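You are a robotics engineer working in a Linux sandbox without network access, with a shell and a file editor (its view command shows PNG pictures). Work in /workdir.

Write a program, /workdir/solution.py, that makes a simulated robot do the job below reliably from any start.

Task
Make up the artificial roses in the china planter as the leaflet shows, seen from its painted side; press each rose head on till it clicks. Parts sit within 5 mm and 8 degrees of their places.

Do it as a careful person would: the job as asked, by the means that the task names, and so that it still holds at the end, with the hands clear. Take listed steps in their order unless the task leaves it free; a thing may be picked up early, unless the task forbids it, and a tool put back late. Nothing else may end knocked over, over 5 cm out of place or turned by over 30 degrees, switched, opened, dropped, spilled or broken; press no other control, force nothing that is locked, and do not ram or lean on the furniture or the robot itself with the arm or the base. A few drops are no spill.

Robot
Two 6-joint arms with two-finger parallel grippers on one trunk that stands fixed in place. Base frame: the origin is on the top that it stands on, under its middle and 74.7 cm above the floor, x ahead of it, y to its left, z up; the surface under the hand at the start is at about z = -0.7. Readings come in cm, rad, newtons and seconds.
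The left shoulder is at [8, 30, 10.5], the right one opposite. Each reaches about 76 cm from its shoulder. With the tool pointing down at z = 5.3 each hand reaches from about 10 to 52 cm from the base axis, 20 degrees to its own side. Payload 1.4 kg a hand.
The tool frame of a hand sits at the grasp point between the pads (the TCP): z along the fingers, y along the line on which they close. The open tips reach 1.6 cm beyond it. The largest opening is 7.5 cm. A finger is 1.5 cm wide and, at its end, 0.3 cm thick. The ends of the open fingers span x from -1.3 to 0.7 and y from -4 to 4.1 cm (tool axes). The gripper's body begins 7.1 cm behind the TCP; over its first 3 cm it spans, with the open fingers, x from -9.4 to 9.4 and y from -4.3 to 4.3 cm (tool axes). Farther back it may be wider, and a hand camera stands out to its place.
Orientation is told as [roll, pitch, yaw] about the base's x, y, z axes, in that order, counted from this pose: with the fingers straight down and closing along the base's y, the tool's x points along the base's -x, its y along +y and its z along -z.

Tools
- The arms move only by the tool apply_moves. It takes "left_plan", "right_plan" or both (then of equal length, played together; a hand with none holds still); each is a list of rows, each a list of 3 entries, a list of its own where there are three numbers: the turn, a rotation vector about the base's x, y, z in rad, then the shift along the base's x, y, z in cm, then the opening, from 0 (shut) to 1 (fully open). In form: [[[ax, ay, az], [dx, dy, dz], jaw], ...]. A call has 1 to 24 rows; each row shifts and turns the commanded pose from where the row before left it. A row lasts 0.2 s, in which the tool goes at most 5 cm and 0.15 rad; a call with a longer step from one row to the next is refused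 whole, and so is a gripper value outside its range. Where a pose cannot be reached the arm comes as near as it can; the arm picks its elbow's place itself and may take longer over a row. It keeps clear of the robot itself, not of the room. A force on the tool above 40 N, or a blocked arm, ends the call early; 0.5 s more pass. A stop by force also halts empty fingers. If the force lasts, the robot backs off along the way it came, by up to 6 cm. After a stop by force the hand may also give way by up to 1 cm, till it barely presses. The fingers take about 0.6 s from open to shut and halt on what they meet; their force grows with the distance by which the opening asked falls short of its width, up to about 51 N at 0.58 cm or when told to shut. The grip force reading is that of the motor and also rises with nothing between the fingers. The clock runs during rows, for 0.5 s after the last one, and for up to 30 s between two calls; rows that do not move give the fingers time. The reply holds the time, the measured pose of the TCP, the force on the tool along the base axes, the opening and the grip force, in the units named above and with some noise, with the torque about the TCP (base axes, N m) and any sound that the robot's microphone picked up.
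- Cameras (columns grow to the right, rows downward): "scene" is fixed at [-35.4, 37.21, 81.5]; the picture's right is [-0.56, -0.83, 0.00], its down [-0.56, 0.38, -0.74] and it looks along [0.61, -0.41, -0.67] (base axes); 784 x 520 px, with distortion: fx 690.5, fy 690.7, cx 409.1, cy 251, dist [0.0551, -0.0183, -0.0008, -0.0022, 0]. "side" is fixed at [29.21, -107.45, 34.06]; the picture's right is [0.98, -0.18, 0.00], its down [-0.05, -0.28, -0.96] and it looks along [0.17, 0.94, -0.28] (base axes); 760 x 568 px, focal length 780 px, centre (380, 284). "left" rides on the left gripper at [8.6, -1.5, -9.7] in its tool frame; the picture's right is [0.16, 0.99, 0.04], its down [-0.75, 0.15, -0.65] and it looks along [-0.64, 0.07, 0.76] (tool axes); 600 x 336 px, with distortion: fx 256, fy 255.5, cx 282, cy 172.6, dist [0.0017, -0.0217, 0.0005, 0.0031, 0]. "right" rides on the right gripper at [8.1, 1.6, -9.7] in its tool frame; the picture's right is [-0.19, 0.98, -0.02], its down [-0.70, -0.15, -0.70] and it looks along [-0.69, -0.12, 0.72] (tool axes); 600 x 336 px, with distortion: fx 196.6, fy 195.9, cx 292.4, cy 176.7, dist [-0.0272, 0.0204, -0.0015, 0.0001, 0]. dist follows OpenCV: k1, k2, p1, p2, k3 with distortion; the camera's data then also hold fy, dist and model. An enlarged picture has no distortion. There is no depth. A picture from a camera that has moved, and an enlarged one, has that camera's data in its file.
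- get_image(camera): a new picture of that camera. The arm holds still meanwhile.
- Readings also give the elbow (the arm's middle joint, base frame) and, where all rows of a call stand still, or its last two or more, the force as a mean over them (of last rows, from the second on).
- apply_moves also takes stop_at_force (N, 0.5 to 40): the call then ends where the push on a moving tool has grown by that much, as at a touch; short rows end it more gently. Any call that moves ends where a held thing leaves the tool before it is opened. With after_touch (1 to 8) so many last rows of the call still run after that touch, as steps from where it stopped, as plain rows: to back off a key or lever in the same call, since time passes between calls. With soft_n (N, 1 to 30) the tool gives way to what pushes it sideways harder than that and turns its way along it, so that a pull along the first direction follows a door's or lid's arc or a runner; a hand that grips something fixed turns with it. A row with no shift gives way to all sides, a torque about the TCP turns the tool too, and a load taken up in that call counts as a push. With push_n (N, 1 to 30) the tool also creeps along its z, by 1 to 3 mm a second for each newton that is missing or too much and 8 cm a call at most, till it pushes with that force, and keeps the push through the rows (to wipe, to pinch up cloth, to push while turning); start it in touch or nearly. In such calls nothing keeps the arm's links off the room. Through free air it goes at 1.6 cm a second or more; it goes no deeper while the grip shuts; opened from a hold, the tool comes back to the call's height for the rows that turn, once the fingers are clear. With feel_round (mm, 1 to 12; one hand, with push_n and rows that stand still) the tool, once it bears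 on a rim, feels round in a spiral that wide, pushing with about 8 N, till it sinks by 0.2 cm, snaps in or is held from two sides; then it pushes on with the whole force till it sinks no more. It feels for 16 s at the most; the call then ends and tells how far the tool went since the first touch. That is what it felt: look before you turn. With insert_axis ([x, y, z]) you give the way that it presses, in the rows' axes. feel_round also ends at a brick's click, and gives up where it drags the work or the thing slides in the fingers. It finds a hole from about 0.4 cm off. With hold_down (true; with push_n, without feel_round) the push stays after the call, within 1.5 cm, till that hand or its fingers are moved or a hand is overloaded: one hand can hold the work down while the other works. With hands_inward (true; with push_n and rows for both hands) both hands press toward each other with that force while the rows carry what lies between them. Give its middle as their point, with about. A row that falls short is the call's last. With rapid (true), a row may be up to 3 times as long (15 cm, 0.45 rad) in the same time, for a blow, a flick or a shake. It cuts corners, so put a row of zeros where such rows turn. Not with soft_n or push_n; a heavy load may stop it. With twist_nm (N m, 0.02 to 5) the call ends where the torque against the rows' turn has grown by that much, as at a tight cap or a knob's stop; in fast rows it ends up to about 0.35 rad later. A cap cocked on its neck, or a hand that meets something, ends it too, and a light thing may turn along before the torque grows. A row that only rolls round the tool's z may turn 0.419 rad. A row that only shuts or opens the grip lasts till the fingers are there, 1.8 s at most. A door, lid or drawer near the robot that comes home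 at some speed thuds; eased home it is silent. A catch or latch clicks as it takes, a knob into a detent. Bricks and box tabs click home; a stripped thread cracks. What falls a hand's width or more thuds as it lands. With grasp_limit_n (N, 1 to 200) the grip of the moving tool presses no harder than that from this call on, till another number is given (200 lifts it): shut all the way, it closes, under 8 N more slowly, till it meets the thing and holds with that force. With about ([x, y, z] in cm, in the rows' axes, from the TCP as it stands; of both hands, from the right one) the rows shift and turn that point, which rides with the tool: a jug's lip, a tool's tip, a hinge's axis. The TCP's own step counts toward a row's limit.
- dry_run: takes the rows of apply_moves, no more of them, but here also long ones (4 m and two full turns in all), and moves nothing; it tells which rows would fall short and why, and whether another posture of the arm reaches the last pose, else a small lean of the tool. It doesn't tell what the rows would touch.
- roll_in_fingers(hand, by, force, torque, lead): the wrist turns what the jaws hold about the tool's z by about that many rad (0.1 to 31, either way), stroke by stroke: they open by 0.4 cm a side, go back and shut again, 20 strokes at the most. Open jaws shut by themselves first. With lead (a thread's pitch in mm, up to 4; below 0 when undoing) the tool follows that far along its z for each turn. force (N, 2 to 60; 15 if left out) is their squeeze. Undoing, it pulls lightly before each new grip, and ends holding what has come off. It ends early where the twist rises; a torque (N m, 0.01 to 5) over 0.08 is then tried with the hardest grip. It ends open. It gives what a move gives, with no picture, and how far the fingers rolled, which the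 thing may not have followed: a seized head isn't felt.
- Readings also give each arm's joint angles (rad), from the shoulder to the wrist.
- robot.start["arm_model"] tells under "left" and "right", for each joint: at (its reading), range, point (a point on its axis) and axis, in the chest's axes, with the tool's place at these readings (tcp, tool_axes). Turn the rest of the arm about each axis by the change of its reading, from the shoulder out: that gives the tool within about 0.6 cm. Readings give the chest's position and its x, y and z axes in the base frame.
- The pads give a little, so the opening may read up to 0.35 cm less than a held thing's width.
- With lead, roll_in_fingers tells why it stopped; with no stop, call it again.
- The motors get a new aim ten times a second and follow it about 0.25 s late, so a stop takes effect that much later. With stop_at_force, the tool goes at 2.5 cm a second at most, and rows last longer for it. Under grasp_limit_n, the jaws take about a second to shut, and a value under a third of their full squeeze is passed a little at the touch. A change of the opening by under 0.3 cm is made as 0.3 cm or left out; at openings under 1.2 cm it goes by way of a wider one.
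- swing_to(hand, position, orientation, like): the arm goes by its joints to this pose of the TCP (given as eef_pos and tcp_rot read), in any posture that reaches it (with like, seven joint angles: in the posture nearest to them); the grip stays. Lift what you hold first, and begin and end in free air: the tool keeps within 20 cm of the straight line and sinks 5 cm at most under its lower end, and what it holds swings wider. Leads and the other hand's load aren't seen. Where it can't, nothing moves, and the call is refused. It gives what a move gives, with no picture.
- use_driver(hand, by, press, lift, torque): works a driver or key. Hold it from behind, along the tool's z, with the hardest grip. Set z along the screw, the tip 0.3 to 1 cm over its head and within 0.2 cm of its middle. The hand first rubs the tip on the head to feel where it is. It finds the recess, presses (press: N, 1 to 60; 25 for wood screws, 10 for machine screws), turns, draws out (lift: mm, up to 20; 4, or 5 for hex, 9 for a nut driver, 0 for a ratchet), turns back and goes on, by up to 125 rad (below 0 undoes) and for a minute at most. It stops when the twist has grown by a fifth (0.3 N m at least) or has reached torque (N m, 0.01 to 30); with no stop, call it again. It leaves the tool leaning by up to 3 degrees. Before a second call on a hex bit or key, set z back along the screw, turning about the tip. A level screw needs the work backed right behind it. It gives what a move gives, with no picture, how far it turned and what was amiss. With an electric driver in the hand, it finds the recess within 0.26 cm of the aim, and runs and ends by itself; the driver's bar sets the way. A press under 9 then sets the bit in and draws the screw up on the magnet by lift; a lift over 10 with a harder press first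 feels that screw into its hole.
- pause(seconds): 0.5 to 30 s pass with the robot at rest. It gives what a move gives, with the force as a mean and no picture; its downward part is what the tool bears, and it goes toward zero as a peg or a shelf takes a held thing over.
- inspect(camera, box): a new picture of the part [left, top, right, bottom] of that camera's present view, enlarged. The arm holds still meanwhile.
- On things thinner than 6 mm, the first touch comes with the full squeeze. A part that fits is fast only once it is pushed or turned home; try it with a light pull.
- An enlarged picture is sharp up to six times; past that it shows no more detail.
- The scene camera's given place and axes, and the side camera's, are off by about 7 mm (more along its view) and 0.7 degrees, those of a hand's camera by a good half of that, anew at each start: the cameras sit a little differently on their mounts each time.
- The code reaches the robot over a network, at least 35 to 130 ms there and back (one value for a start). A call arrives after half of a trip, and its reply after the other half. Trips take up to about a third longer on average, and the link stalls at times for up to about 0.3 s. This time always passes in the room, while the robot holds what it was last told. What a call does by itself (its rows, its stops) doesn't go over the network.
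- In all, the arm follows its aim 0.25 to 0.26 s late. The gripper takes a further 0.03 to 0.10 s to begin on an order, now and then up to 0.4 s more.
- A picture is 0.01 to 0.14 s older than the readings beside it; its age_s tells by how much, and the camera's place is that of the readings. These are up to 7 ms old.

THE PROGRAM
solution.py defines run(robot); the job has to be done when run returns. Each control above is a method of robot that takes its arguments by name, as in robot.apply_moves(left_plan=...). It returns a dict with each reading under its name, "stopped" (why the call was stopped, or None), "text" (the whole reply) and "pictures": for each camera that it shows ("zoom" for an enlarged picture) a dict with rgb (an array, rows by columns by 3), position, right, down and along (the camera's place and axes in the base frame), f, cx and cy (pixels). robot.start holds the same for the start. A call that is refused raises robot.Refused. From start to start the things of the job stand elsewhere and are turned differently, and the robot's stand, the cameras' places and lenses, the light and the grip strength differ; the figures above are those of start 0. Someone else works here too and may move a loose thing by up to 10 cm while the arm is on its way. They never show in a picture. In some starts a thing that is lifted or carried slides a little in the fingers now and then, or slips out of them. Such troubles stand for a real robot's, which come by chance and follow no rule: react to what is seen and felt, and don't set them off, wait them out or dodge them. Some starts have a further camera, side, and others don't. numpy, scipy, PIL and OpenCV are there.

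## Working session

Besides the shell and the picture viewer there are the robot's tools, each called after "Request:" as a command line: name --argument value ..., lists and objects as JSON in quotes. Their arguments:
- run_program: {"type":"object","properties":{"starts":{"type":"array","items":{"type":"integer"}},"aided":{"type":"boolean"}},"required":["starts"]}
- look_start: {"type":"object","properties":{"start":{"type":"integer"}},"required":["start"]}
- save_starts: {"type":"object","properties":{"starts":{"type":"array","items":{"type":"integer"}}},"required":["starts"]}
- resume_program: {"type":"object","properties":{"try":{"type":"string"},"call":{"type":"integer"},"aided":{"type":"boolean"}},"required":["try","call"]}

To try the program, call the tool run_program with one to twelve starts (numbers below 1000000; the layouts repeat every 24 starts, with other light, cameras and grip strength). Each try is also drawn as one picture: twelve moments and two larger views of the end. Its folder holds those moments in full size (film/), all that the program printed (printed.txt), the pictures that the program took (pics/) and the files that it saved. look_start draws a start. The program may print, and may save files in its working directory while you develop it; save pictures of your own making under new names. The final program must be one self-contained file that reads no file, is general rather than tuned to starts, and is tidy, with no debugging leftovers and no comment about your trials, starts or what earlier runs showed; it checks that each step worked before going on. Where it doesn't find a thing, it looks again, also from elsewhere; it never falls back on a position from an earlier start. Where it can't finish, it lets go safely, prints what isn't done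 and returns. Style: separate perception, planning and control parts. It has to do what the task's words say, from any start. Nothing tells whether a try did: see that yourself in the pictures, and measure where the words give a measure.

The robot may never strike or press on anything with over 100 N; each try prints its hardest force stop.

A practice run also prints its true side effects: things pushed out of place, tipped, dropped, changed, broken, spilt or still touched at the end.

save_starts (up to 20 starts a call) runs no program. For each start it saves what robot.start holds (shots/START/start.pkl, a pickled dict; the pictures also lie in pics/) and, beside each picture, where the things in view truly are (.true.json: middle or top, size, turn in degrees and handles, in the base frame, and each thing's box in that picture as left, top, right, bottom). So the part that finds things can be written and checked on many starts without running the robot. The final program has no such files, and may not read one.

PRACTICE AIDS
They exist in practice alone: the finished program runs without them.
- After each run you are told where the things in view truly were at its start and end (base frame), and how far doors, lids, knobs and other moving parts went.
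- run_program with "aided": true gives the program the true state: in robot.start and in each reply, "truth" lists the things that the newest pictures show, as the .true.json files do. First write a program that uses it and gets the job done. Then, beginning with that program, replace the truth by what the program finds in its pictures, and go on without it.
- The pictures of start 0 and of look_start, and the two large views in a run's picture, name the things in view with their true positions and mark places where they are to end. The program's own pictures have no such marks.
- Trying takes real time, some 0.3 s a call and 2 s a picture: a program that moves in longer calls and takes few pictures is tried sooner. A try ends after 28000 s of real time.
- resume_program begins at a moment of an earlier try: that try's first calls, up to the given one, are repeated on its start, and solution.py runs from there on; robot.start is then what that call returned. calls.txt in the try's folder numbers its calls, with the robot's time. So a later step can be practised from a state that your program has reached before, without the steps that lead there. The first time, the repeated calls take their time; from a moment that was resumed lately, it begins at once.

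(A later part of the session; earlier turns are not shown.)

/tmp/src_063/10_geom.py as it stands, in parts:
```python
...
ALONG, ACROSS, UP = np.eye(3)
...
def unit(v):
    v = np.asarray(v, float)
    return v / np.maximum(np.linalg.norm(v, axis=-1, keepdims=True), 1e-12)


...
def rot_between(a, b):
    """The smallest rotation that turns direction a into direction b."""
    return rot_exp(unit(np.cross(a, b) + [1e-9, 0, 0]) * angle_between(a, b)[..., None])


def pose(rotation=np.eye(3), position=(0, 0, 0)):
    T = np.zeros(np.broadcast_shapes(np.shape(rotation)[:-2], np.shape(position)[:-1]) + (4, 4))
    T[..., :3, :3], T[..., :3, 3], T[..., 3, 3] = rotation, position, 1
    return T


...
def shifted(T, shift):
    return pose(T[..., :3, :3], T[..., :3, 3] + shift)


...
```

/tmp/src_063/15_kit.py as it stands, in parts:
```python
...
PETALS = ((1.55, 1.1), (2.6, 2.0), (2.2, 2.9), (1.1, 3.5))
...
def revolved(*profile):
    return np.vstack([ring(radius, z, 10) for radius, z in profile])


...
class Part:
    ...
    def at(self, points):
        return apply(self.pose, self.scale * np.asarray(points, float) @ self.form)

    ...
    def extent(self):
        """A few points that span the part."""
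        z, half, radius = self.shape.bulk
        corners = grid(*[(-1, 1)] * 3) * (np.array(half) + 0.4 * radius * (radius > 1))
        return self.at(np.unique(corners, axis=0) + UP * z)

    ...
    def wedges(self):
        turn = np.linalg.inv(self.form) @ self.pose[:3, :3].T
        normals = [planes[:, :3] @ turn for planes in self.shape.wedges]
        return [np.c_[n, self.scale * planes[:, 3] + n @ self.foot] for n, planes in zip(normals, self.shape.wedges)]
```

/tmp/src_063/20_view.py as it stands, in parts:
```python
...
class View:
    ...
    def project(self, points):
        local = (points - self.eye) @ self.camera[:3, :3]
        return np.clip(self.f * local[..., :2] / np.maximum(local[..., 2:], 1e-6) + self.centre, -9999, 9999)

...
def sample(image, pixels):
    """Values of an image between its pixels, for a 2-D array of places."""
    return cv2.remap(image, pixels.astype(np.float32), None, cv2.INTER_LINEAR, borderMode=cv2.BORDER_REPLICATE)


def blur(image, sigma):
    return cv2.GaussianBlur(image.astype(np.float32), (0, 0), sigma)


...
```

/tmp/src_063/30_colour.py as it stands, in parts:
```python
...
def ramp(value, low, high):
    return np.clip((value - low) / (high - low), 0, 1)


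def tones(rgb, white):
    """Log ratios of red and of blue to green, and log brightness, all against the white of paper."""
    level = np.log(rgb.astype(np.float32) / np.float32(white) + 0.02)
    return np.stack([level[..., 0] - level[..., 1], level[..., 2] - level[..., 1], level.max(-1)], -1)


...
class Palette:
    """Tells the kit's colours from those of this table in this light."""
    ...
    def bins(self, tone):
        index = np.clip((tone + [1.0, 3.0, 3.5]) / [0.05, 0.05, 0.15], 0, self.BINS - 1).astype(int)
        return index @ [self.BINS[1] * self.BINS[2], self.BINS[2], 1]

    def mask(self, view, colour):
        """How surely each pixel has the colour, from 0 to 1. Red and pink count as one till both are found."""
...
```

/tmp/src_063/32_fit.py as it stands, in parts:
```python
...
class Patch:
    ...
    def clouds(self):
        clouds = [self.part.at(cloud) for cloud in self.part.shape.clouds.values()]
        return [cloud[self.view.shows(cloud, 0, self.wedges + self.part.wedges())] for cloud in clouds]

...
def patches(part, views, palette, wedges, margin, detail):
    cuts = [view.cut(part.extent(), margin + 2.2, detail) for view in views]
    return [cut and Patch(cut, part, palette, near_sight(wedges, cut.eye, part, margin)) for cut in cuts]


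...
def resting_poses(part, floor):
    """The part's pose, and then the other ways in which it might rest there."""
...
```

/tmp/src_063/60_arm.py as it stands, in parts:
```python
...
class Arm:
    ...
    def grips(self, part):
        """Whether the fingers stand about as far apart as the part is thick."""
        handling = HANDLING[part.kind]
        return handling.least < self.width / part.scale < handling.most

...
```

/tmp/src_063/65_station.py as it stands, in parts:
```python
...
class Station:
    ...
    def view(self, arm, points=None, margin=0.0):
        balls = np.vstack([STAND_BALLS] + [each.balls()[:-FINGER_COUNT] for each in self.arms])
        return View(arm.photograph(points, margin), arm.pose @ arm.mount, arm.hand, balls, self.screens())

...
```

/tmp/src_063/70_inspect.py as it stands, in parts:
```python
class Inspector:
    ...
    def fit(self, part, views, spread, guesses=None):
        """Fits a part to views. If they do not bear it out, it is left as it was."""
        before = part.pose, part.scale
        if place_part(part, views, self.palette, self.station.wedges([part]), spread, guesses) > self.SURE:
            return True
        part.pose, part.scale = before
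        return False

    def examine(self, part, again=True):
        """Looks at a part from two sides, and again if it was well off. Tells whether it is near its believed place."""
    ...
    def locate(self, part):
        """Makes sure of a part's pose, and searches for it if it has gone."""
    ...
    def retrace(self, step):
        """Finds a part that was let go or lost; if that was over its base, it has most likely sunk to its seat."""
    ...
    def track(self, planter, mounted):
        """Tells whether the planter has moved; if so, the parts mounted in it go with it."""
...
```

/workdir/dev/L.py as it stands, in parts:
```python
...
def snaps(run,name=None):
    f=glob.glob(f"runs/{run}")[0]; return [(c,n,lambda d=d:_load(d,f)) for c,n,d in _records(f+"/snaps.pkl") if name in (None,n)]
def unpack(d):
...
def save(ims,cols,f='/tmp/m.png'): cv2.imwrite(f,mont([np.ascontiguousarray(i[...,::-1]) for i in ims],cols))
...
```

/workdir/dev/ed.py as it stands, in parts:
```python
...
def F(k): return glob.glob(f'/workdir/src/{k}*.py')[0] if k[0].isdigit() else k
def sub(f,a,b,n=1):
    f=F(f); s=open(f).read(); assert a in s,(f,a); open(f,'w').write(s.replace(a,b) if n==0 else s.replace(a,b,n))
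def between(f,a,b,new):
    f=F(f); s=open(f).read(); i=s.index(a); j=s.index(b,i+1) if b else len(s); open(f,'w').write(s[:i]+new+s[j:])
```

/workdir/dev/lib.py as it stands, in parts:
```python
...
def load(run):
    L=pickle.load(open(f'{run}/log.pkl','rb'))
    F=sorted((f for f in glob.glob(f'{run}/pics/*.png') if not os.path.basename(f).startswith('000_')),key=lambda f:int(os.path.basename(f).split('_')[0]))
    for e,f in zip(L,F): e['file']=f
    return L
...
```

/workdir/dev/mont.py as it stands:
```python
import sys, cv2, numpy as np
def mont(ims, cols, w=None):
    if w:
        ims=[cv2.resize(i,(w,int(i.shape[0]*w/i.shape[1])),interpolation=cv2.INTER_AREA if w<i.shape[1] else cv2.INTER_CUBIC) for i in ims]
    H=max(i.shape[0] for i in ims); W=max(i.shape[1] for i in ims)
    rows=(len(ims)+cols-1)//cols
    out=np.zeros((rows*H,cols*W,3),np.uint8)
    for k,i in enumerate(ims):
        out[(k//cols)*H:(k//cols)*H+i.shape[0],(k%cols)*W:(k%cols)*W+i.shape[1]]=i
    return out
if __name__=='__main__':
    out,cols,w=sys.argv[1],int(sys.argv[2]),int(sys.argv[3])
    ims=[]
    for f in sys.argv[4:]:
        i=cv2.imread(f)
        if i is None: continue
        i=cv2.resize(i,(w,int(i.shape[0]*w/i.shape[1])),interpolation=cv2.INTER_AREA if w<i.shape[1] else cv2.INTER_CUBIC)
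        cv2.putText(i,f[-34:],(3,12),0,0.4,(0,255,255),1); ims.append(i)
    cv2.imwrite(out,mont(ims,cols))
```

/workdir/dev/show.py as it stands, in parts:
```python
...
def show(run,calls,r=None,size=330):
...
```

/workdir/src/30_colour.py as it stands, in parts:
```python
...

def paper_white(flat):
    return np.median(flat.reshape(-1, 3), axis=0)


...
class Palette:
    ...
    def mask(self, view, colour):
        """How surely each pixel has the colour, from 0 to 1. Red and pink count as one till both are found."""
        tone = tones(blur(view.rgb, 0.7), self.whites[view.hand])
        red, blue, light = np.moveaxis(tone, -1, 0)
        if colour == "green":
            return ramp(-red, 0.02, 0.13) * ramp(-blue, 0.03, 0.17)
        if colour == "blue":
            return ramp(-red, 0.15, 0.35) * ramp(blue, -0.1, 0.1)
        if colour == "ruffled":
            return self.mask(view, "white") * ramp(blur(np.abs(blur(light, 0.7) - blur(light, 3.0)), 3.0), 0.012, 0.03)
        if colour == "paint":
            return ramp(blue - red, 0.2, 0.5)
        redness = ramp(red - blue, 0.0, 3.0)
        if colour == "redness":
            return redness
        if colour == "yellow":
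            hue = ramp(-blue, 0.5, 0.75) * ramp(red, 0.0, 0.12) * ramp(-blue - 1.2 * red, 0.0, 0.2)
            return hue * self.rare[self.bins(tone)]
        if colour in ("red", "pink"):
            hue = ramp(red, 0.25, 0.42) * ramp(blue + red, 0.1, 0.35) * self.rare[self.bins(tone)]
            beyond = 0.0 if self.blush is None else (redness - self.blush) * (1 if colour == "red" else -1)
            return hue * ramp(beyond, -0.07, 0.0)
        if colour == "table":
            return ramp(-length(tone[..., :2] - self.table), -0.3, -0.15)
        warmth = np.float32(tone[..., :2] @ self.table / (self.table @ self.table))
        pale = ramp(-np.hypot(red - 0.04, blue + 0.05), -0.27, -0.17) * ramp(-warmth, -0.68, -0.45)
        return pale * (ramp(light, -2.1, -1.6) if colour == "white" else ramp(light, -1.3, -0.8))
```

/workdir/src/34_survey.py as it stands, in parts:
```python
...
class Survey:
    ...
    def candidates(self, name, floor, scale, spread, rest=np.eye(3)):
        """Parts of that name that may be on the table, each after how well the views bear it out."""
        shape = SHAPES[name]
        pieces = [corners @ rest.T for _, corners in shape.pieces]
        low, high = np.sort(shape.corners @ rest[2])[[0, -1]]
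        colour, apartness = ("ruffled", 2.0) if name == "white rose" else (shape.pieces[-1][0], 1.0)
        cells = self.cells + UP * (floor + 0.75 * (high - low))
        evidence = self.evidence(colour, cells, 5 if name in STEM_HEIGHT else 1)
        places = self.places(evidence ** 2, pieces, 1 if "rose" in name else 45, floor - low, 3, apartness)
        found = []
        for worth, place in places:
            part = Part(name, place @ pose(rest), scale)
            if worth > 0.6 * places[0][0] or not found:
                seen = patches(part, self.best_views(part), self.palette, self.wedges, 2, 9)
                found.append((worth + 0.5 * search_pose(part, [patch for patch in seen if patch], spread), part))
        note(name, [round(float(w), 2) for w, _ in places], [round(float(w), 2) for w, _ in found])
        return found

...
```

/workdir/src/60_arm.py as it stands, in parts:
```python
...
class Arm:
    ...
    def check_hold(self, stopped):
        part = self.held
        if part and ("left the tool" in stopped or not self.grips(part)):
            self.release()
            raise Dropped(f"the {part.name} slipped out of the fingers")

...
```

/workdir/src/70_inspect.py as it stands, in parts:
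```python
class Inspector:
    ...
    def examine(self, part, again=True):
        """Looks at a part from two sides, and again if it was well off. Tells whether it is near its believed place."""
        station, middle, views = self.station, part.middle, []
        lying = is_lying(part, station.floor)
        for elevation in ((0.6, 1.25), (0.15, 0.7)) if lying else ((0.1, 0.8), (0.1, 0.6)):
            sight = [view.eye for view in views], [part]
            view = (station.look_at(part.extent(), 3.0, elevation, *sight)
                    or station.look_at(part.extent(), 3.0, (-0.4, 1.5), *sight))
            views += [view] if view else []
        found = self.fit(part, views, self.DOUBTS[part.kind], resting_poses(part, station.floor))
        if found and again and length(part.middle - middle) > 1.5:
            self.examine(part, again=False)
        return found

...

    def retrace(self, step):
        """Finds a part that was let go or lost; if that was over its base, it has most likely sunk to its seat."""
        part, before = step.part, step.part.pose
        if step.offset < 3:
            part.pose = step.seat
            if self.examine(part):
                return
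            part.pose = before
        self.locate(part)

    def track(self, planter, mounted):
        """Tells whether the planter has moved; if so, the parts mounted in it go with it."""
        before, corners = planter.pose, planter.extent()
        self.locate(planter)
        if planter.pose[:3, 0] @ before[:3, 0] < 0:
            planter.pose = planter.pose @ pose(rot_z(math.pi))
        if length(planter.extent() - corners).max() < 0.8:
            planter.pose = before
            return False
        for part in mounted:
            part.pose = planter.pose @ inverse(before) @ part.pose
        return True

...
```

View /tmp/m.png

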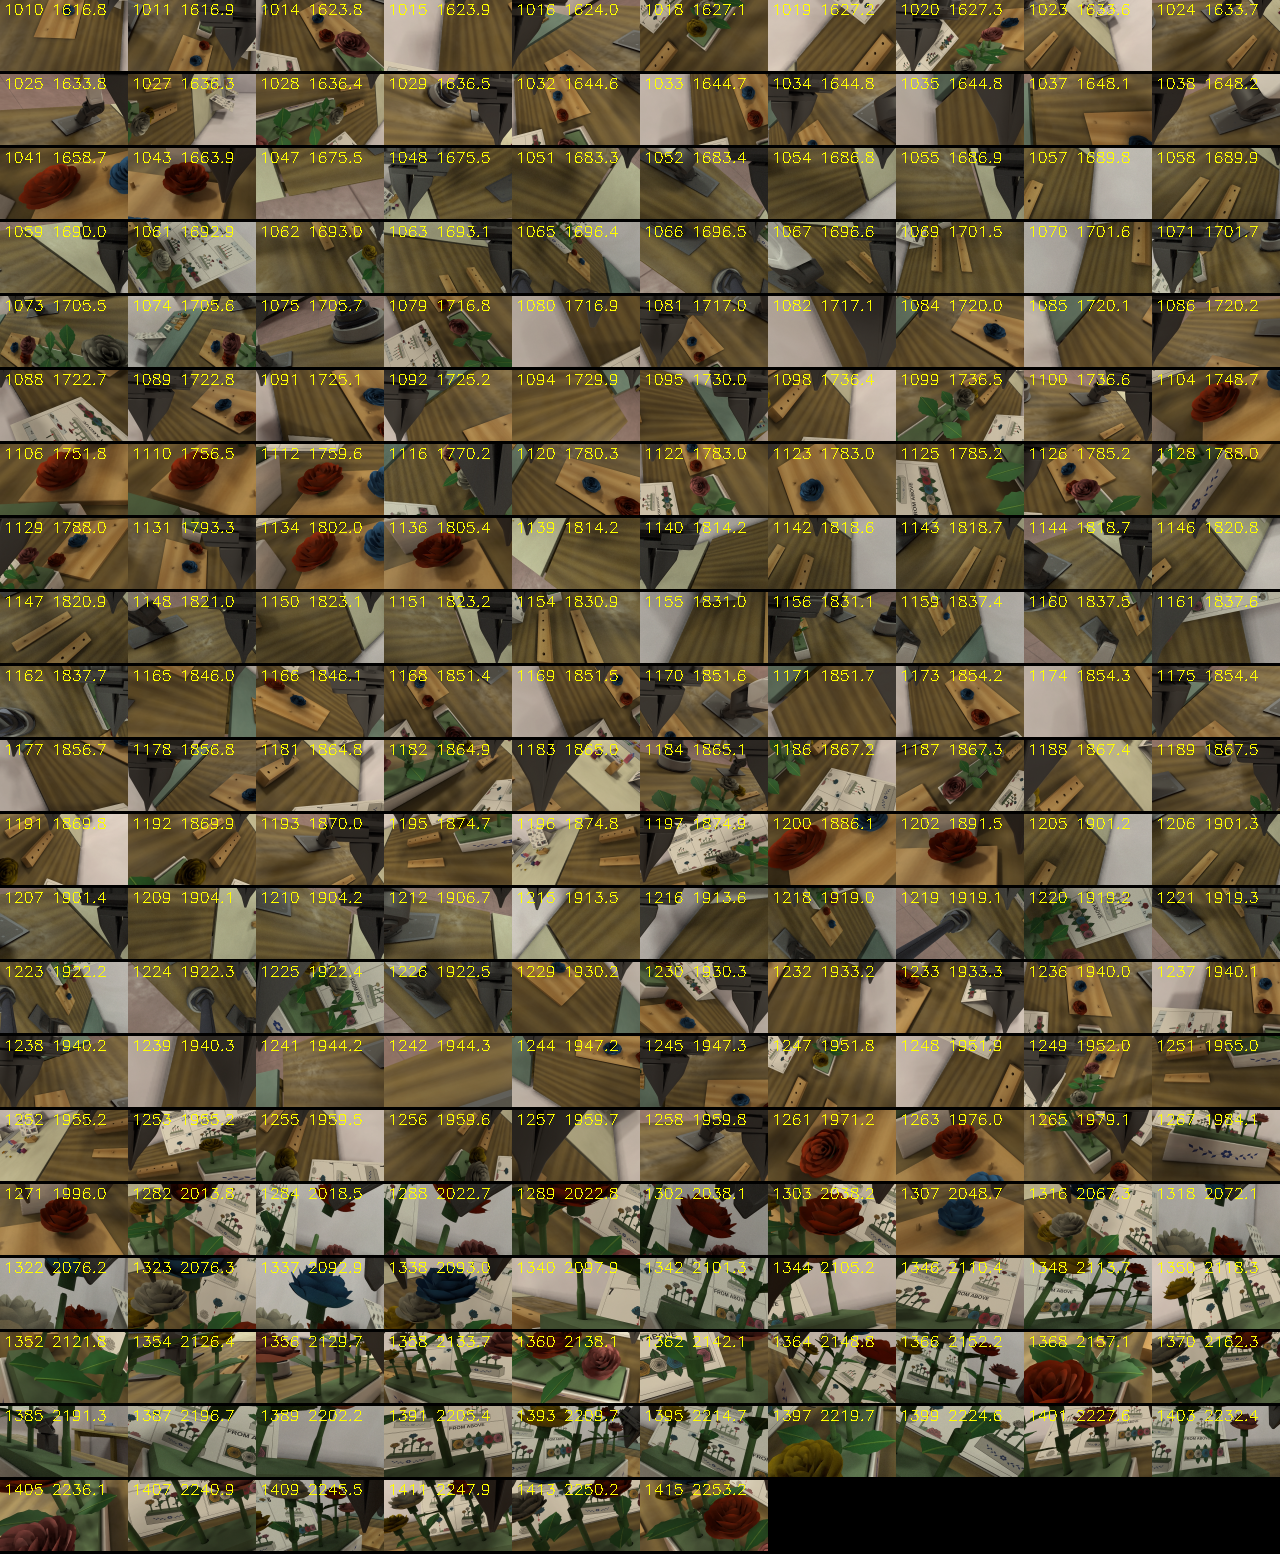

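```bash
cd /workdir; grep "red rose\|redness\|pink rose" runs/065_start275/notes.txt | cut -c1-150; python3 - <<'E'
import glob,re,numpy as np
for col in ('red','pink','yellow','blue','white'):
    R=[]
    for f in sorted(glob.glob('/workdir/runs/0[5-6]*/notes.txt')):
        m=re.findall(r'\|(\d+)\]   place %s rose ([\d.-]+) ([\d.]+)'%col,open(f).read())
        if m and int(m[0][0])>100: R.append((max(float(m[0][2]),float(m[0][1])-.15),f.split('/')[3],m[0][0]))
    R.sort(); print(col,len(R),[(round(a,2),b,c) for a,b,c in R[:6]],np.median([r[0] for r in R]))
E
```

```text
[93|13|105] red rose [0.68, 0.14, 0.02] [1.1]
[95|15|105] pink rose [0.14, 0.07, 0.03] [0.33]
[101|21|105] redness [0.3  0.63]
[154|41|140] red rose [0.79, 0.17, 0.01] [1.27]
[156|44|140] pink rose [0.17, 0.06, 0.03] [0.34]
[164|52|140] redness [0.25 0.53]
[234|81|179] red rose [0.81, 0.19, 0.01] [1.31]
[237|84|179] pink rose [0.19, 0.07, 0.05] [0.36]
[248|96|179] redness [0.24 0.57]
[392|138|266]   place red rose 0.63 0.31 [ 34.39 -30.31   0.83] [ 0.01 -0.07  1.  ]
[397|139|270]   place pink rose 1.21 1.0 [ 25.58 -60.09  -0.09] [-0.02 -0.01  1.  ]
[418|144|287]   place red rose 0.56 0.57 [ 34.76 -30.23   0.47] [0.01 0.02 1.  ]
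[1010|213|763] take pink rose -0.81 right tilt 0.6 [-0.14  0.24  2.66] [ 25.58 -60.09  -0.09] None
[1017|214|768]   place pink rose 1.32 1.0 [ 25.59 -60.22  -0.13] [-0.02 -0.02  1.  ]
[1071|216|808]   place pink rose 1.32 0.93 [ 35.58 -15.66  12.06] [0.01 0.03 1.  ]
[1071|216|808] check pink rose offset 0.09 high -0.02 twist 0.0 True
[1132|218|853] take red rose -0.8 right tilt 0.6 [-0.24 -0.14  2.66] [ 34.76 -30.23   0.47] None
[1137|218|857]   place red rose 0.73 0.34 [ 34.82 -30.31   0.45] [0.02 0.02 1.  ]
[1196|220|904]   place red rose 1.15 0.82 [ 35.98 -10.5   15.56] [ 0.02 -0.    1.  ]
[1196|220|904] check red rose offset 0.08 high -0.03 twist 0.0 True
red 75 [(0.48, '065_start275', '266'), (0.59, '059_start236', '184'), (0.91, '055_start207', '257'), (0.92, '055_start205', '264'), (0.92, '065_start279', '177'), (0.94, '054_start189', '175')] 1.0
pink 74 [(0.71, '056_start226', '182'), (0.73, '054_start196', '252'), (0.76, '056_start229', '260'), (0.76, '060_start256', '254'), (0.77, '059_start233', '189'), (0.77, '063_start265', '177')] 0.95
yellow 75 [(0.32, '055_start201', '220'), (0.57, '055_start207', '265'), (0.67, '054_start197', '264'), (0.8, '054_start195', '184'), (0.84, '063_start260', '185'), (0.88, '056_start229', '264')] 0.9899999999999999
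blue 75 [(0.0, '054_start195', '188'), (0.94, '054_start192', '191'), (0.95, '056_start227', '189'), (0.96, '054_start189', '187'), (0.97, '056_start232', '189'), (0.98, '054_start196', '260')] 1.05
white 75 [(0.45, '054_start189', '193'), (0.67, '063_start257', '203'), (0.8, '054_start188', '194'), (0.82, '056_start222', '273'), (0.84, '055_start207', '273'), (0.85, '059_start237', '195')] 0.98
```

```bash
cd /workdir && cat > /tmp/r1.py <<'E'
import sys; sys.argv=['x']
__name__='x'
exec(open('/workdir/dev/show.py').read())
def note(*a): pass
import re
out={}
for d in sorted(glob.glob('runs/05[69]*'))+sorted(glob.glob('runs/06[035]*')):
    run=d.split('/')[1]
    if not os.path.exists(d+'/snaps.pkl'): continue
    L=open(d+'/notes.txt').read(); S=snaps(run,'fit'); out[run]={}
    for col in ('red','yellow','pink','white'):
        m=re.findall(r'\|(\d+)\]   place %s rose ([\d.-]+) ([\d.]+) \[([^\]]*)\] \[([^\]]*)\]'%col,L)
        m=[x for x in m if max(float(x[2]),float(x[1])-.15)>.45]
        rows=[]
        for x in m[:2]:
            for c,n,get in S:
                if c!=int(x[0]): continue
                try: a=get()
                except Exception as e: break
                I,part,views=a[:3]
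                if part.name!=col+' rose': continue
                part.pose=pose(rot_between(UP,unit(np.array(x[4].split(),float))),np.array(x[3].split(),float))
                for p in patches(part,views,I.palette,I.station.wedges([part]),1.5,14):
                    if not p: continue
                    cl=p.clouds()[-1]
                    if len(cl)<10: continue
                    cl=cl+.3*(part.middle-cl)
                    hull=cv2.convexHull(p.view.project(part.at(revolved(*PETALS))).astype(np.int32))
                    rows.append(dict(rgb=p.view.rgb.copy(),white=I.palette.whites[p.view.hand],px=p.view.project(cl),hull=hull))
                out[run]['pal']=dict(rare=I.palette.rare,table=I.palette.table,blush=getattr(I.palette,'blush',None))
                break
        out[run][col]=rows
pickle.dump(out,open('/tmp/roses.pkl','wb'))
E
time python3 /tmp/r1.py 2>&1 | tail; cat > /tmp/r2.py <<'E'
exec(open('/workdir/dev/L.py').read())
D=pickle.load(open('/tmp/roses.pkl','rb'))
P=Palette.__new__(Palette)
for run,d in D.items():
    if 'pal' not in d: continue
    s=run[-3:]+' T%s'%d['pal']['table']
    for col in ('red','yellow','pink'):
        t=np.vstack([sample(tones(blur(r['rgb'],.7),r['white']),r['px'][None])[0] for r in d[col]])
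        s+=' %s%s'%(col[0],np.median(t,0)[:2])
        if col=='red': s+=' f %.2f %.2f %.2f'%(ramp(t[:,0],.25,.42).mean(),ramp(t[:,0]+t[:,1],.1,.35).mean(),d['pal']['rare'][P.bins(t)].mean())
    print(s)
E
python3 /tmp/r2.py
```

```text
221 T[ 0.34 -0.06] r[ 1.36 -0.13] f 1.00 1.00 1.00 y[ 0.37 -1.72] p[0.7  0.18]
222 T[ 0.2  -0.53] r[1.05 0.04] f 1.00 1.00 0.99 y[ 0.3  -0.91] p[0.54 0.19]
223 T[ 0.39 -0.15] r[ 1.26 -0.41] f 1.00 1.00 0.98 y[ 0.36 -2.06] p[0.73 0.14]
224 T[ 0.33 -0.27] r[1.3  0.25] f 1.00 1.00 0.99 y[ 0.4  -1.06] p[0.7 0.3]
225 T[ 0.38 -0.29] r[1.42 0.47] f 1.00 1.00 0.99 y[ 0.44 -1.06] p[0.74 0.37]
226 T[ 0.27 -0.24] r[ 1.01 -0.21] f 1.00 1.00 0.97 y[ 0.25 -1.17] p[0.52 0.12]
227 T[ 0.23 -0.24] r[1.39 0.35] f 1.00 1.00 0.98 y[ 0.4  -1.02] p[0.72 0.32]
228 T[ 0.31 -0.07] r[1.32 0.07] f 1.00 1.00 0.98 y[ 0.37 -1.31] p[0.63 0.24]
229 T[ 0.37 -0.09] r[ 1.04 -0.16] f 1.00 1.00 0.98 y[ 0.27 -1.02] p[0.54 0.11]
230 T[ 0.19 -0.52] r[ 1.07 -0.05] f 1.00 1.00 0.99 y[ 0.26 -0.98] p[0.62 0.18]
231 T[ 0.2  -0.34] r[ 0.97 -0.42] f 1.00 1.00 0.94 y[ 0.24 -1.19] p[0.53 0.06]
232 T[ 0.42 -0.06] r[1.33 0.47] f 0.99 0.98 0.99 y[ 0.41 -0.96] p[0.68 0.36]
233 T[ 0.3  -0.04] r[ 1.17 -0.02] f 1.00 1.00 1.00 y[ 0.3  -1.13] p[0.6 0.2]
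234 T[ 0.2 -0.2] r[0.99 0.05] f 1.00 1.00 0.96 y[ 0.28 -0.89] p[0.59 0.22]
235 T[ 0.31 -0.2 ] r[ 1.31 -0.68] f 1.00 0.98 1.00 y[ 0.27 -1.94] p[0.67 0.07]
236 T[ 0.39 -0.17] r[1.08 0.05] f 0.74 0.79 0.76 y[ 0.31 -1.03] p[0.59 0.2 ]
237 T[ 0.27 -0.14] r[ 1.34 -0.21] f 1.00 1.00 1.00 y[ 0.33 -1.59] p[0.63 0.16]
238 T[ 0.31 -0.05] r[1.65 0.67] f 1.00 1.00 0.99 y[ 0.47 -0.98] p[0.74 0.43]
239 T[ 0.39 -0.16] r[1.5  0.61] f 0.99 0.99 0.99 y[ 0.41 -0.9 ] p[0.7  0.43]
240 T[ 0.36 -0.18] r[1.1  0.29] f 1.00 1.00 0.98 y[ 0.3  -0.76] p[0.58 0.28]
241 T[ 0.38 -0.08] r[1.16 0.33] f 1.00 1.00 0.98 y[ 0.36 -0.73] p[0.59 0.28]
242 T[ 0.3  -0.07] r[ 1.21 -0.28] f 1.00 1.00 0.99 y[ 0.31 -1.38] p[0.62 0.13]
243 T[ 0.22 -0.35] r[1.36 0.42] f 1.00 1.00 1.00 y[ 0.37 -0.85] p[0.59 0.32]
244 T[ 0.26 -0.19] r[ 1.26 -0.31] f 1.00 1.00 1.00 y[ 0.31 -1.69] p[0.68 0.11]
245 T[ 0.25 -0.21] r[ 1.13 -0.17] f 1.00 1.00 1.00 y[ 0.35 -1.4 ] p[0.51 0.17]
246 T[ 0.24 -0.38] r[ 1.16 -0.44] f 1.00 0.99 0.99 y[ 0.29 -1.88] p[0.59 0.09]
247 T[ 0.34 -0.44] r[1.36 0.07] f 1.00 1.00 1.00 y[ 0.34 -1.37] p[0.56 0.26]
248 T[ 0.21 -0.09] r[1.22 0.09] f 1.00 1.00 0.98 y[ 0.39 -1.23] p[0.61 0.26]
249 T[ 0.25 -0.12] r[ 1.07 -0.34] f 0.99 0.99 0.96 y[ 0.24 -1.28] p[0.59 0.1 ]
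250 T[ 0.19 -0.36] r[ 1.23 -0.03] f 1.00 1.00 0.98 y[ 0.29 -1.19] p[0.63 0.21]
251 T[ 0.2  -0.22] r[1.19 0.14] f 1.00 1.00 0.96 y[ 0.33 -0.98] p[0.6  0.25]
252 T[ 0.27 -0.06] r[ 1.4  -0.54] f 1.00 1.00 1.00 y[ 0.32 -1.9 ] p[0.68 0.13]
253 T[ 0.23 -0.18] r[1.64 0.37] f 1.00 1.00 0.99 y[ 0.42 -1.41] p[0.78 0.33]
254 T[ 0.24 -0.33] r[ 1.39 -0.2 ] f 1.00 1.00 1.00 y[ 0.3  -1.53] p[0.73 0.15]
255 T[ 0.26 -0.36] r[ 1.38 -0.18] f 1.00 1.00 0.98 y[ 0.3  -1.45] p[0.65 0.17]
256 T[0.4  0.03] r[ 1.2  -0.27] f 1.00 0.99 1.00 y[ 0.29 -1.53] p[0.61 0.13]
257 T[ 0.21 -0.19] r[ 1.13 -0.67] f 1.00 0.96 1.00 y[ 0.24 -1.61] p[0.59 0.05]
258 T[0.32 0.03] r[1.32 0.01] f 1.00 1.00 0.99 y[ 0.34 -1.37] p[0.72 0.24]
259 T[ 0.43 -0.01] r[ 1.12 -0.2 ] f 1.00 1.00 0.98 y[ 0.26 -1.24] p[0.59 0.13]
260 T[ 0.32 -0.37] r[1.08 0.06] f 1.00 1.00 0.98 y[ 0.28 -0.96] p[0.54 0.21]
261 T[ 0.29 -0.13] r[1.16 0.12] f 1.00 1.00 0.99 y[ 0.3  -0.95] p[0.56 0.23]
262 T[ 0.17 -0.31] r[ 0.98 -0.2 ] f 1.00 1.00 0.96 y[ 0.24 -0.99] p[0.5  0.13]
263 T[ 0.3 -0.1] r[ 1.22 -0.09] f 1.00 1.00 0.98 y[ 0.3  -1.24] p[0.66 0.18]
264 T[ 0.21 -0.29] r[1.26 0.11] f 1.00 1.00 1.00 y[ 0.36 -1.27] p[0.68 0.27]
265 T[ 0.34 -0.26] r[ 1.11 -0.2 ] f 1.00 1.00 0.99 y[ 0.25 -1.04] p[0.59 0.13]
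266 T[ 0.34 -0.26] r[ 1.01 -0.18] f 1.00 1.00 0.95 y[ 0.27 -1.06] p[0.54 0.12]
267 T[ 0.4  -0.02] r[1.23 0.34] f 1.00 1.00 1.00 y[ 0.39 -1.03] p[0.64 0.31]
268 T[ 0.35 -0.11] r[1.09 0.19] f 1.00 1.00 0.99 y[ 0.33 -0.86] p[0.6  0.25]
275 T[ 0.16 -0.45] r[ 1.19 -0.92] f 1.00 0.52 1.00 y[ 0.27 -2.03] p[ 0.65 -0.06]
279 T[ 0.25 -0.12] r[ 1.14 -0.73] f 1.00 0.81 0.98 y[ 0.24 -1.85] p[0.58 0.02]
real	0m13.015s
user	0m9.297s
sys	0m3.276s
```

```bash
cd /workdir && cat > /tmp/r3.py <<'E'
exec(open('/workdir/dev/L.py').read())
D=pickle.load(open('/tmp/roses.pkl','rb'))
P=Palette.__new__(Palette)
def old(t,pal): r,b=t[...,0],t[...,1]; return ramp(r,.25,.42)*ramp(b+r,.1,.35)*pal['rare'][P.bins(t)]
def new(t,pal): r,b=t[...,0],t[...,1]; return ramp(r,.25,.42)*ramp(b+r+ramp(r,.7,1.2),.1,.35)*pal['rare'][P.bins(t)]
def white(t,pal):
    red,blue,light=np.moveaxis(t,-1,0); T=pal['table']; warmth=t[...,:2]@T/(T@T)
    return ramp(-np.hypot(red-.04,blue+.05),-.27,-.17)*ramp(-warmth,-.68,-.45)*ramp(light,-2.1,-1.6)
rows=[];W=[]
for run,d in D.items():
    if 'pal' not in d: continue
    o=[]
    for col in ('red','yellow'):
        ins,outs=[],[]
        for r in d[col]:
            t=tones(blur(r['rgb'],.7),r['white']); m=np.zeros(t.shape[:2],np.uint8); cv2.fillConvexPoly(m,r['hull'],1); m=cv2.dilate(m,np.ones((13,13),np.uint8))
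            ins.append(sample(t,r['px'][None])[0]); outs.append(t[m==0])
        for x in ((ins,outs) if col=='red' else (ins,)):
            x=np.vstack(x); o+=[old(x,d['pal']).mean(),new(x,d['pal']).mean()]
    rows.append(o)
    w=[white(sample(tones(blur(r['rgb'],.7),r['white']),r['px'][None])[0],d['pal']).mean() for r in d['white']]
    W.append((round(min(w),2),run[-3:]))
    if o[1]-o[0]>.02 or o[3]-o[2]>.004: print(run,np.round(o,3).tolist())
print(np.array(rows).mean(0).round(3).tolist()); print(sorted(W)[:8])
E
python3 /tmp/r3.py; cat dev/ed.py; grep -n "def seated" -B12 -A16 src/45_grasp.py
```

```text
059_start235 [0.9750000238418579, 0.9980000257492065, 0.014999999664723873, 0.014999999664723873, 0.0, 0.0]
063_start257 [0.9580000042915344, 0.9980000257492065, 0.0, 0.0, 0.0, 0.0]
065_start275 [0.5170000195503235, 0.9900000095367432, 0.0, 0.0, 0.0, 0.0]
065_start279 [0.7889999747276306, 0.9769999980926514, 0.020999999716877937, 0.020999999716877937, 0.0, 0.0]
[0.9639999866485596, 0.9789999723434448, 0.013000000268220901, 0.013000000268220901, 0.0, 0.0]
[(np.float32(0.33), '237'), (np.float32(0.48), '258'), (np.float32(0.72), '257'), (np.float32(0.78), '253'), (np.float32(0.79), '232'), (np.float32(0.8), '279'), (np.float32(0.82), '264'), (np.float32(0.83), '246')]
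import glob
def F(k): return glob.glob(f'/workdir/src/{k}*.py')[0] if k[0].isdigit() else k
def sub(f,a,b,n=1):
    f=F(f); s=open(f).read(); assert a in s,(f,a); open(f,'w').write(s.replace(a,b) if n==0 else s.replace(a,b,n))
def between(f,a,b,new):
    f=F(f); s=open(f).read(); i=s.index(a); j=s.index(b,i+1) if b else len(s); open(f,'w').write(s[:i]+new+s[j:])
148-
149-    @property
150-    def twist(self):
151-        if self.part.kind not in ("block", "leaf"):
152-            return 0.0
153-        return wrap(bearing(self.upright.T @ self.part.pose[:3, 0]), math.pi)
154-
155-    @property
156-    def engaged(self):
157-        return self.offset < 0.9 and -0.2 < self.sunk < self.depth + 1 and self.part.axis[2] > 0.9
158-
159-    @property
160:    def seated(self):
161-        return (self.engaged and self.sunk > self.depth - 0.45 and abs(self.twist) < 0.085
162-                and (self.clicked or self.part.kind != "rose"))
163-
164-    def lined_up(self, depth):
165-        """The pose nearest to the part's own in which it is in line with its base, its foot at that depth."""
166-        R = rot_z(-self.twist) @ self.part.pose[:3, :3]
167-        return pose(rot_between(R[:, 2], self.base.axis) @ R, self.mouth - depth * self.base.axis)
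168-
169-    def routes(self):
170-        """Each way to the seat, as a run of the part's poses."""
171-        if self.part.kind == "block":
172-            return block_routes(self.base)
173-        seats = (self.seat @ HANDLING[self.part.kind].spins)[:, None]
174-        return np.vstack([shifted(seats, np.outer([self.depth + over, self.depth, 0], self.base.axis))
175-                          for over in APPROACHES])
176-
```

```bash
cd /workdir && diff -rq src /tmp/src_063; python3 - <<'E'
exec(open('dev/ed.py').read())
sub('30',"""            hue = ramp(red, 0.25, 0.42) * ramp(blue + red, 0.1, 0.35) * self.rare[self.bins(tone)]
            beyond = 0.0 if self.blush is None else (redness - self.blush) * (1 if colour == "red" else -1)
            return hue * ramp(beyond, -0.07, 0.0)""","""            hue = ramp(red, 0.25, 0.42) * ramp(blue + red + ramp(red, 0.7, 1.2), 0.1, 0.35)
            beyond = 0.0 if self.blush is None else (redness - self.blush) * (1 if colour == "red" else -1)
            return hue * self.rare[self.bins(tone)] * ramp(beyond, -0.07, 0.0)""")
sub('60',"""        if part and ("left the tool" in stopped or not self.grips(part)):""",
"""        if part and ((self.hand + " hand" in stopped and "left the tool" in stopped) or not self.grips(part)):""")
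sub('70',"""        found = self.fit(part, views, self.DOUBTS[part.kind], resting_poses(part, station.floor))
""","""        doubts = self.HELD_DOUBTS if station.is_held(part) else self.DOUBTS
        found = self.fit(part, views, doubts[part.kind], resting_poses(part, station.floor))
""")
between('70','    def retrace(','    def track(','''    def retrace(self, step):
        """Finds a part that was let go or lost. Over its base it has most likely sunk to its seat, elsewhere fallen."""
        part, before = step.part, step.part.pose
        height = part.extent()[:, 2].min() - self.station.floor
        if step.offset < 3:
            part.pose = step.seat
            if self.examine(part):
                return
            part.pose = before
        elif height > 2.5:
            part.pose = shifted(before, -height * UP)
        self.locate(part)

''')
E
grep -n "RACK_FLOOR" src/15_kit.py; sed -n 1,75p src/65_station.py
cat > /tmp/r4.py <<'E'
exec(open('/workdir/dev/L.py').read())
D=pickle.load(open('/tmp/roses.pkl','rb')); ims=[]
for run in ('059_start237','063_start258','063_start257'):
    d=D[run]; T=d['pal']['table']
    for r in d['white'][:3]:
        t=tones(blur(r['rgb'],.7),r['white']); red,blue,light=np.moveaxis(t,-1,0); warmth=t[...,:2]@T/(T@T)
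        f=np.dstack([ramp(-np.hypot(red-.04,blue+.05),-.27,-.17),ramp(-warmth,-.68,-.45),ramp(light,-2.1,-1.6)])
        im=np.uint8(255*(r['rgb']/255.)**.7); cv2.polylines(im,[r['hull']],True,(255,0,255),1)
        ims+=[cv2.resize(im,(200,200)),cv2.resize(np.uint8(255*f),(200,200))]
        print(run,np.median(sample(t,r['px'][None])[0],0),sample(np.float32(f),r['px'][None])[0].mean(0))
save(ims,6)
E
python3 /tmp/r4.py
```

```text
17:RACK, RACK_FLOOR, RACK_HOLES = np.array([21.5, 3.6, 3.8]), 0.6, 4.16 * np.arange(-2, 3)


TALLEST_THING = 20.5


class Station:
    """Both arms and what is known of the table: moves safely, and takes pictures."""

    def __init__(self, robot):
        self.link = Link(robot)
        self.arms = self.link.arms = [Arm(self.link, hand) for hand in SIDE]
        self.fixtures = {"leaflet": (pose(position=(80, 0, 0)), (30, 60, 29), 0.0)}
        self.floor, self.parts, self.bare_spots, self.stem_axes = TALLEST_THING, [], [], []
        cells = grid(np.arange(-4.0, 80, 5), np.arange(-72.0, 74, 5), [2.0])
        self.table = cells[np.min([length((cells - arm.chain.foot)[:, :2]) for arm in self.arms], axis=0) < 72]

    def other(self, arm):
        return self.arms[self.arms[0] is arm]

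    @property
    def free_arms(self):
        return [arm for arm in self.arms if not arm.held]

    @property
    def plumb(self):
        """The way that is straight up at the planter, as its bare stems were seen to stand."""
        return unit(np.median(self.stem_axes, axis=0))

    def leans(self, stem):
        """A stem has some play in its hole: at rest it either stands plumb or leans on the hole's edge."""
        return angle_between(stem.axis, self.plumb) > 0.018

    def space(self, arm, opening=None, without=(), alone=False, extra=()):
        """The room that an arm has: now, or with the other arm parked, or with parts taken away or added."""
        solids = [part.solid() for part in (*self.parts, *extra) if part not in (*without, arm.held)]
        other, load = self.other(arm), None
        if arm.held:
            balls = arm.held.balls()
            load = np.c_[apply(arm.grip, balls[:, :3]), balls[:, 3]]
        others = [other.balls(q)[:-FINGER_COUNT] for q in other.reserved]
        others.append(other.balls(other.parked if alone else None))
        return Space(arm, [*self.fixtures.values(), *solids], self.floor, np.vstack(others),
                     max(arm.width, arm.jaw * FULL_OPENING) if opening is None else opening, load)

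    def screens(self):
        """The fingers and fixtures, as wedges that block the sight."""
        return ([wedge for arm in self.arms for wedge in finger_wedges(arm.pose, arm.width)]
                + [solid_wedge(solid) for name, solid in self.fixtures.items() if name != "wall"])

    def wedges(self, without=()):
        return [wedge for part in self.parts if part not in without for wedge in part.wedges()]

    def view(self, arm, points=None, margin=0.0):
        balls = np.vstack([STAND_BALLS] + [each.balls()[:-FINGER_COUNT] for each in self.arms])
        return View(arm.photograph(points, margin), arm.pose @ arm.mount, arm.hand, balls, self.screens())

    def move(self, arm, q):
        if arm.adrift or arm.read[2] < STRAIGHT_ELBOW:
            arm.reset_aim()
        if travel(q, arm.joints) > 1.5:
            path = plan_path(self.space(arm), arm.joints, q)
            if path is None:
                raise Trouble(f"no free way for the {arm.hand} arm")
            arm.follow(path, 0.7 if arm.held else 1.0)

    def visit(self, arm, postures):
        """Goes to each of the postures that it can get to."""
        for q in postures:
            try:
                self.move(arm, q)
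            except Dropped:
                raise
            except Trouble as trouble:
                note("skipped", trouble)
                continue
059_start237 [ 0.17 -0.18 -1.01] [0.7  0.33 1.  ]
059_start237 [ 0.07 -0.08 -0.62] [0.93 0.72 1.  ]
059_start237 [ 0.04 -0.08 -0.72] [1.   1.   0.99]
063_start258 [ 0.06 -0.07 -1.24] [1.   1.   0.98]
063_start258 [ 0.05 -0.06 -0.91] [1.   1.   0.99]
063_start258 [ 0.2   0.01 -1.11] [0.65 0.48 1.  ]
063_start257 [ 0.01 -0.04 -0.04] [0.95 0.97 1.  ]
063_start257 [ 0.01 -0.04 -0.06] [0.84 0.88 1.  ]
063_start257 [ 0.   -0.03 -0.  ] [0.87 1.   1.  ]
```

View /tmp/m.png

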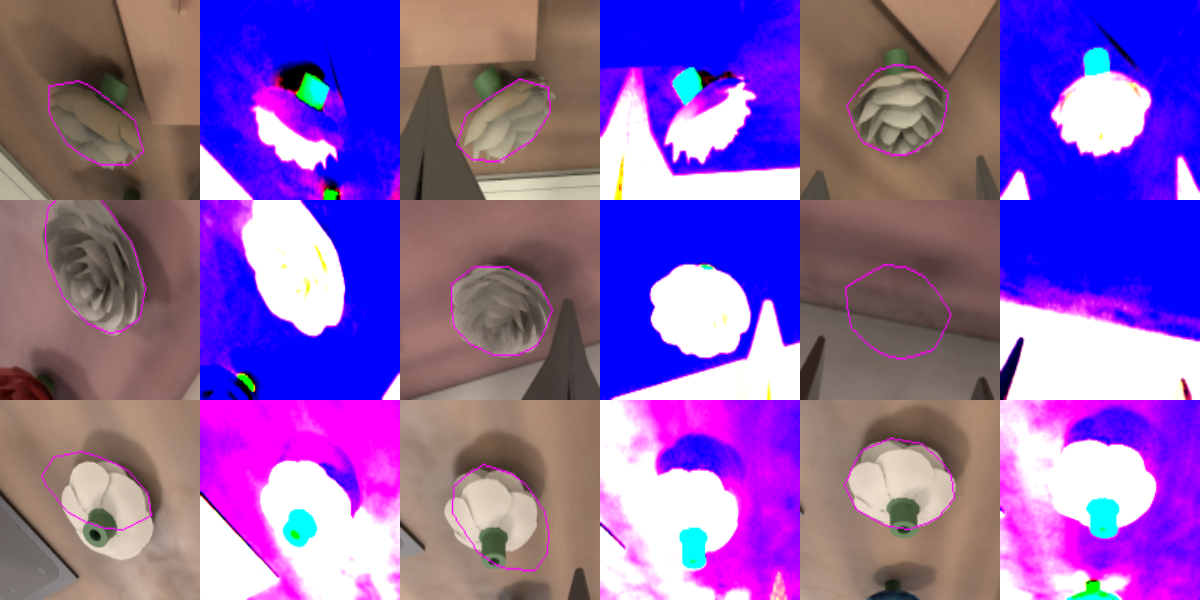

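```bash
cd /workdir && diff -r src /tmp/src_063 | grep -c '^[<>]'; python3 - <<'E'
exec(open('dev/ed.py').read())
s=open(F('70')).read()
sub('70',"doubts = self.HELD_DOUBTS if station.is_held(part) else self.DOUBTS","doubts = self.HELD_DOUBTS if any(arm.held is part for arm in station.arms) else self.DOUBTS")
sub('30',"""def paper_white(flat):""",'''def ruffles(light):
    """How surely a log brightness changes from spot to spot as it does over petals, from 0 to 1."""
    return ramp(blur(np.abs(blur(light, 0.7) - blur(light, 3.0)), 3.0), 0.012, 0.03)


def paper_white(flat):''')
sub('30',"""self.mask(view, "white") * ramp(blur(np.abs(blur(light, 0.7) - blur(light, 3.0)), 3.0), 0.012, 0.03)""","""self.mask(view, "white") * ruffles(light)""")
E
cat src/20_view.py | sed -n 30,76p
cat > /tmp/r5.py <<'E'
import sys; sys.argv=['x']
__name__='x'
exec(open('/workdir/dev/show.py').read())
def note(*a): pass
import re
R=[]
for d in sorted(glob.glob('runs/05[69]*'))+sorted(glob.glob('runs/06[035]*')):
    run=d.split('/')[1]
    L=open(d+'/notes.txt').read(); S=snaps(run,'fit')
    m=re.findall(r'\|(\d+)\]   place white rose ([\d.-]+) ([\d.]+) \[([^\]]*)\] \[([^\]]*)\]',L)
    for x in m:
        if max(float(x[2]),float(x[1])-.15)<.5: continue
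        for c,n,get in S:
            if c!=int(x[0]): continue
            I,part,views=get()[:3]
            if part.name!='white rose': continue
            part.pose=pose(rot_between(UP,unit(np.array(x[4].split(),float)+[1e-3,0,0])),np.array(x[3].split(),float))
            o=[]
            for p in patches(part,views,I.palette,I.station.wedges([part]),1.4,12):
                if not p: continue
                cl=p.clouds()[-1]
                if len(cl)<5: continue
                cl=cl+.2*(part.middle-cl); px=p.view.project(cl)[None]
                light=np.log(blur(p.view.rgb,.7).max(2).astype(np.float32)+4)
                im=np.uint8(255*(p.view.rgb/255.)**.7); cv2.polylines(im,[cv2.convexHull(p.view.project(part.at(revolved(*PETALS))).astype(np.int32))],True,(255,0,255),1)
                o.append((float(sample(ruffles(light),px).mean()),len(cl),im))
            most=max(k[1] for k in o); o=[k for k in o if k[1]>.4*most]; o.sort(key=lambda k:k[0])
            R.append((round(o[0][0],2),round(o[-1][0],2),run[-3:],c,o[0][2])); break
R.sort(key=lambda r:r[0]); print(len(R),[r[:4] for r in R[:12]])
save([cv2.resize(r[4],(200,200)) for r in R[:12]],6)
E
python3 /tmp/r5.py
```

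```text
14

    def rays(self, pixels):
        return unit(np.c_[(pixels - self.centre) / self.f, np.ones(len(pixels))]) @ self.camera[:3, :3].T

    def frames(self, pixels, border=0):
        return ((pixels >= border) & (pixels <= self.size - 1 - border)).all(-1)

    def shows(self, points, border=0, wedges=()):
        shown = self.frames(self.project(points), border)
        rays = points[shown] - self.eye
        shown[shown] = first_hit(self.eye, unit(rays), self.balls, [*self.wedges, *wedges]) > length(rays) - 0.12
        return shown

    def pixels_per_cm(self, point):
        return self.f / max((point - self.eye) @ self.camera[:3, 2], 1.0)

    def free_range(self, balls, wedges):
        """For squares of RANGE_STEP pixels, the distance at which a ball or a wedge blocks the view."""
        columns, rows = (np.arange(0, size, RANGE_STEP) + (RANGE_STEP - 1) / 2 for size in self.size)
        reach = first_hit(self.eye, self.rays(grid(rows, columns)[:, ::-1]), balls, wedges)
        return np.float32(np.minimum(reach, 999).reshape(len(rows), len(columns)))

    def cut(self, points, margin, detail):
        """The part of the picture round some points, with at most detail pixels a cm; None if it is outside."""
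        scale, pixels = self.pixels_per_cm(points.mean(0)), self.project(points)
        low = np.clip(pixels.min(0) - margin * scale, 0, self.size).astype(int)
        high = np.clip(pixels.max(0) + margin * scale, 0, self.size).astype(int)
        factor = min(1.0, detail / scale)
        if ((high - low) * factor).min() < 8:
            return None
        rgb = cv2.resize(self.rgb[low[1]:high[1], low[0]:high[0]], None, fx=factor, fy=factor,
                         interpolation=cv2.INTER_AREA)
        cx, cy = (self.centre + 0.5 - low) * factor
        return View(dict(rgb=rgb, f=self.f * factor, cx=cx, cy=cy), self.camera, self.hand, self.balls, self.wedges)


def sample(image, pixels):
    """Values of an image between its pixels, for a 2-D array of places."""
    return cv2.remap(image, pixels.astype(np.float32), None, cv2.INTER_LINEAR, borderMode=cv2.BORDER_REPLICATE)


def blur(image, sigma):
    return cv2.GaussianBlur(image.astype(np.float32), (0, 0), sigma)


def peak_offset(before, peak, after):
    return np.clip(0.5 * (before - after) / np.minimum(before - 2 * peak + after, -1e-9), -1, 1)
165 [(0.65, 0.65, '258', 671), (0.77, 0.9, '258', 711), (0.82, 0.82, '258', 717), (0.85, 0.88, '257', 207), (0.85, 0.85, '257', 864), (0.91, 0.93, '257', 203), (0.94, 1.0, '234', 192), (0.95, 0.99, '262', 191), (0.96, 1.0, '257', 876), (0.96, 1.0, '258', 198), (0.97, 1.0, '224', 850), (0.97, 1.0, '225', 193)]
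```

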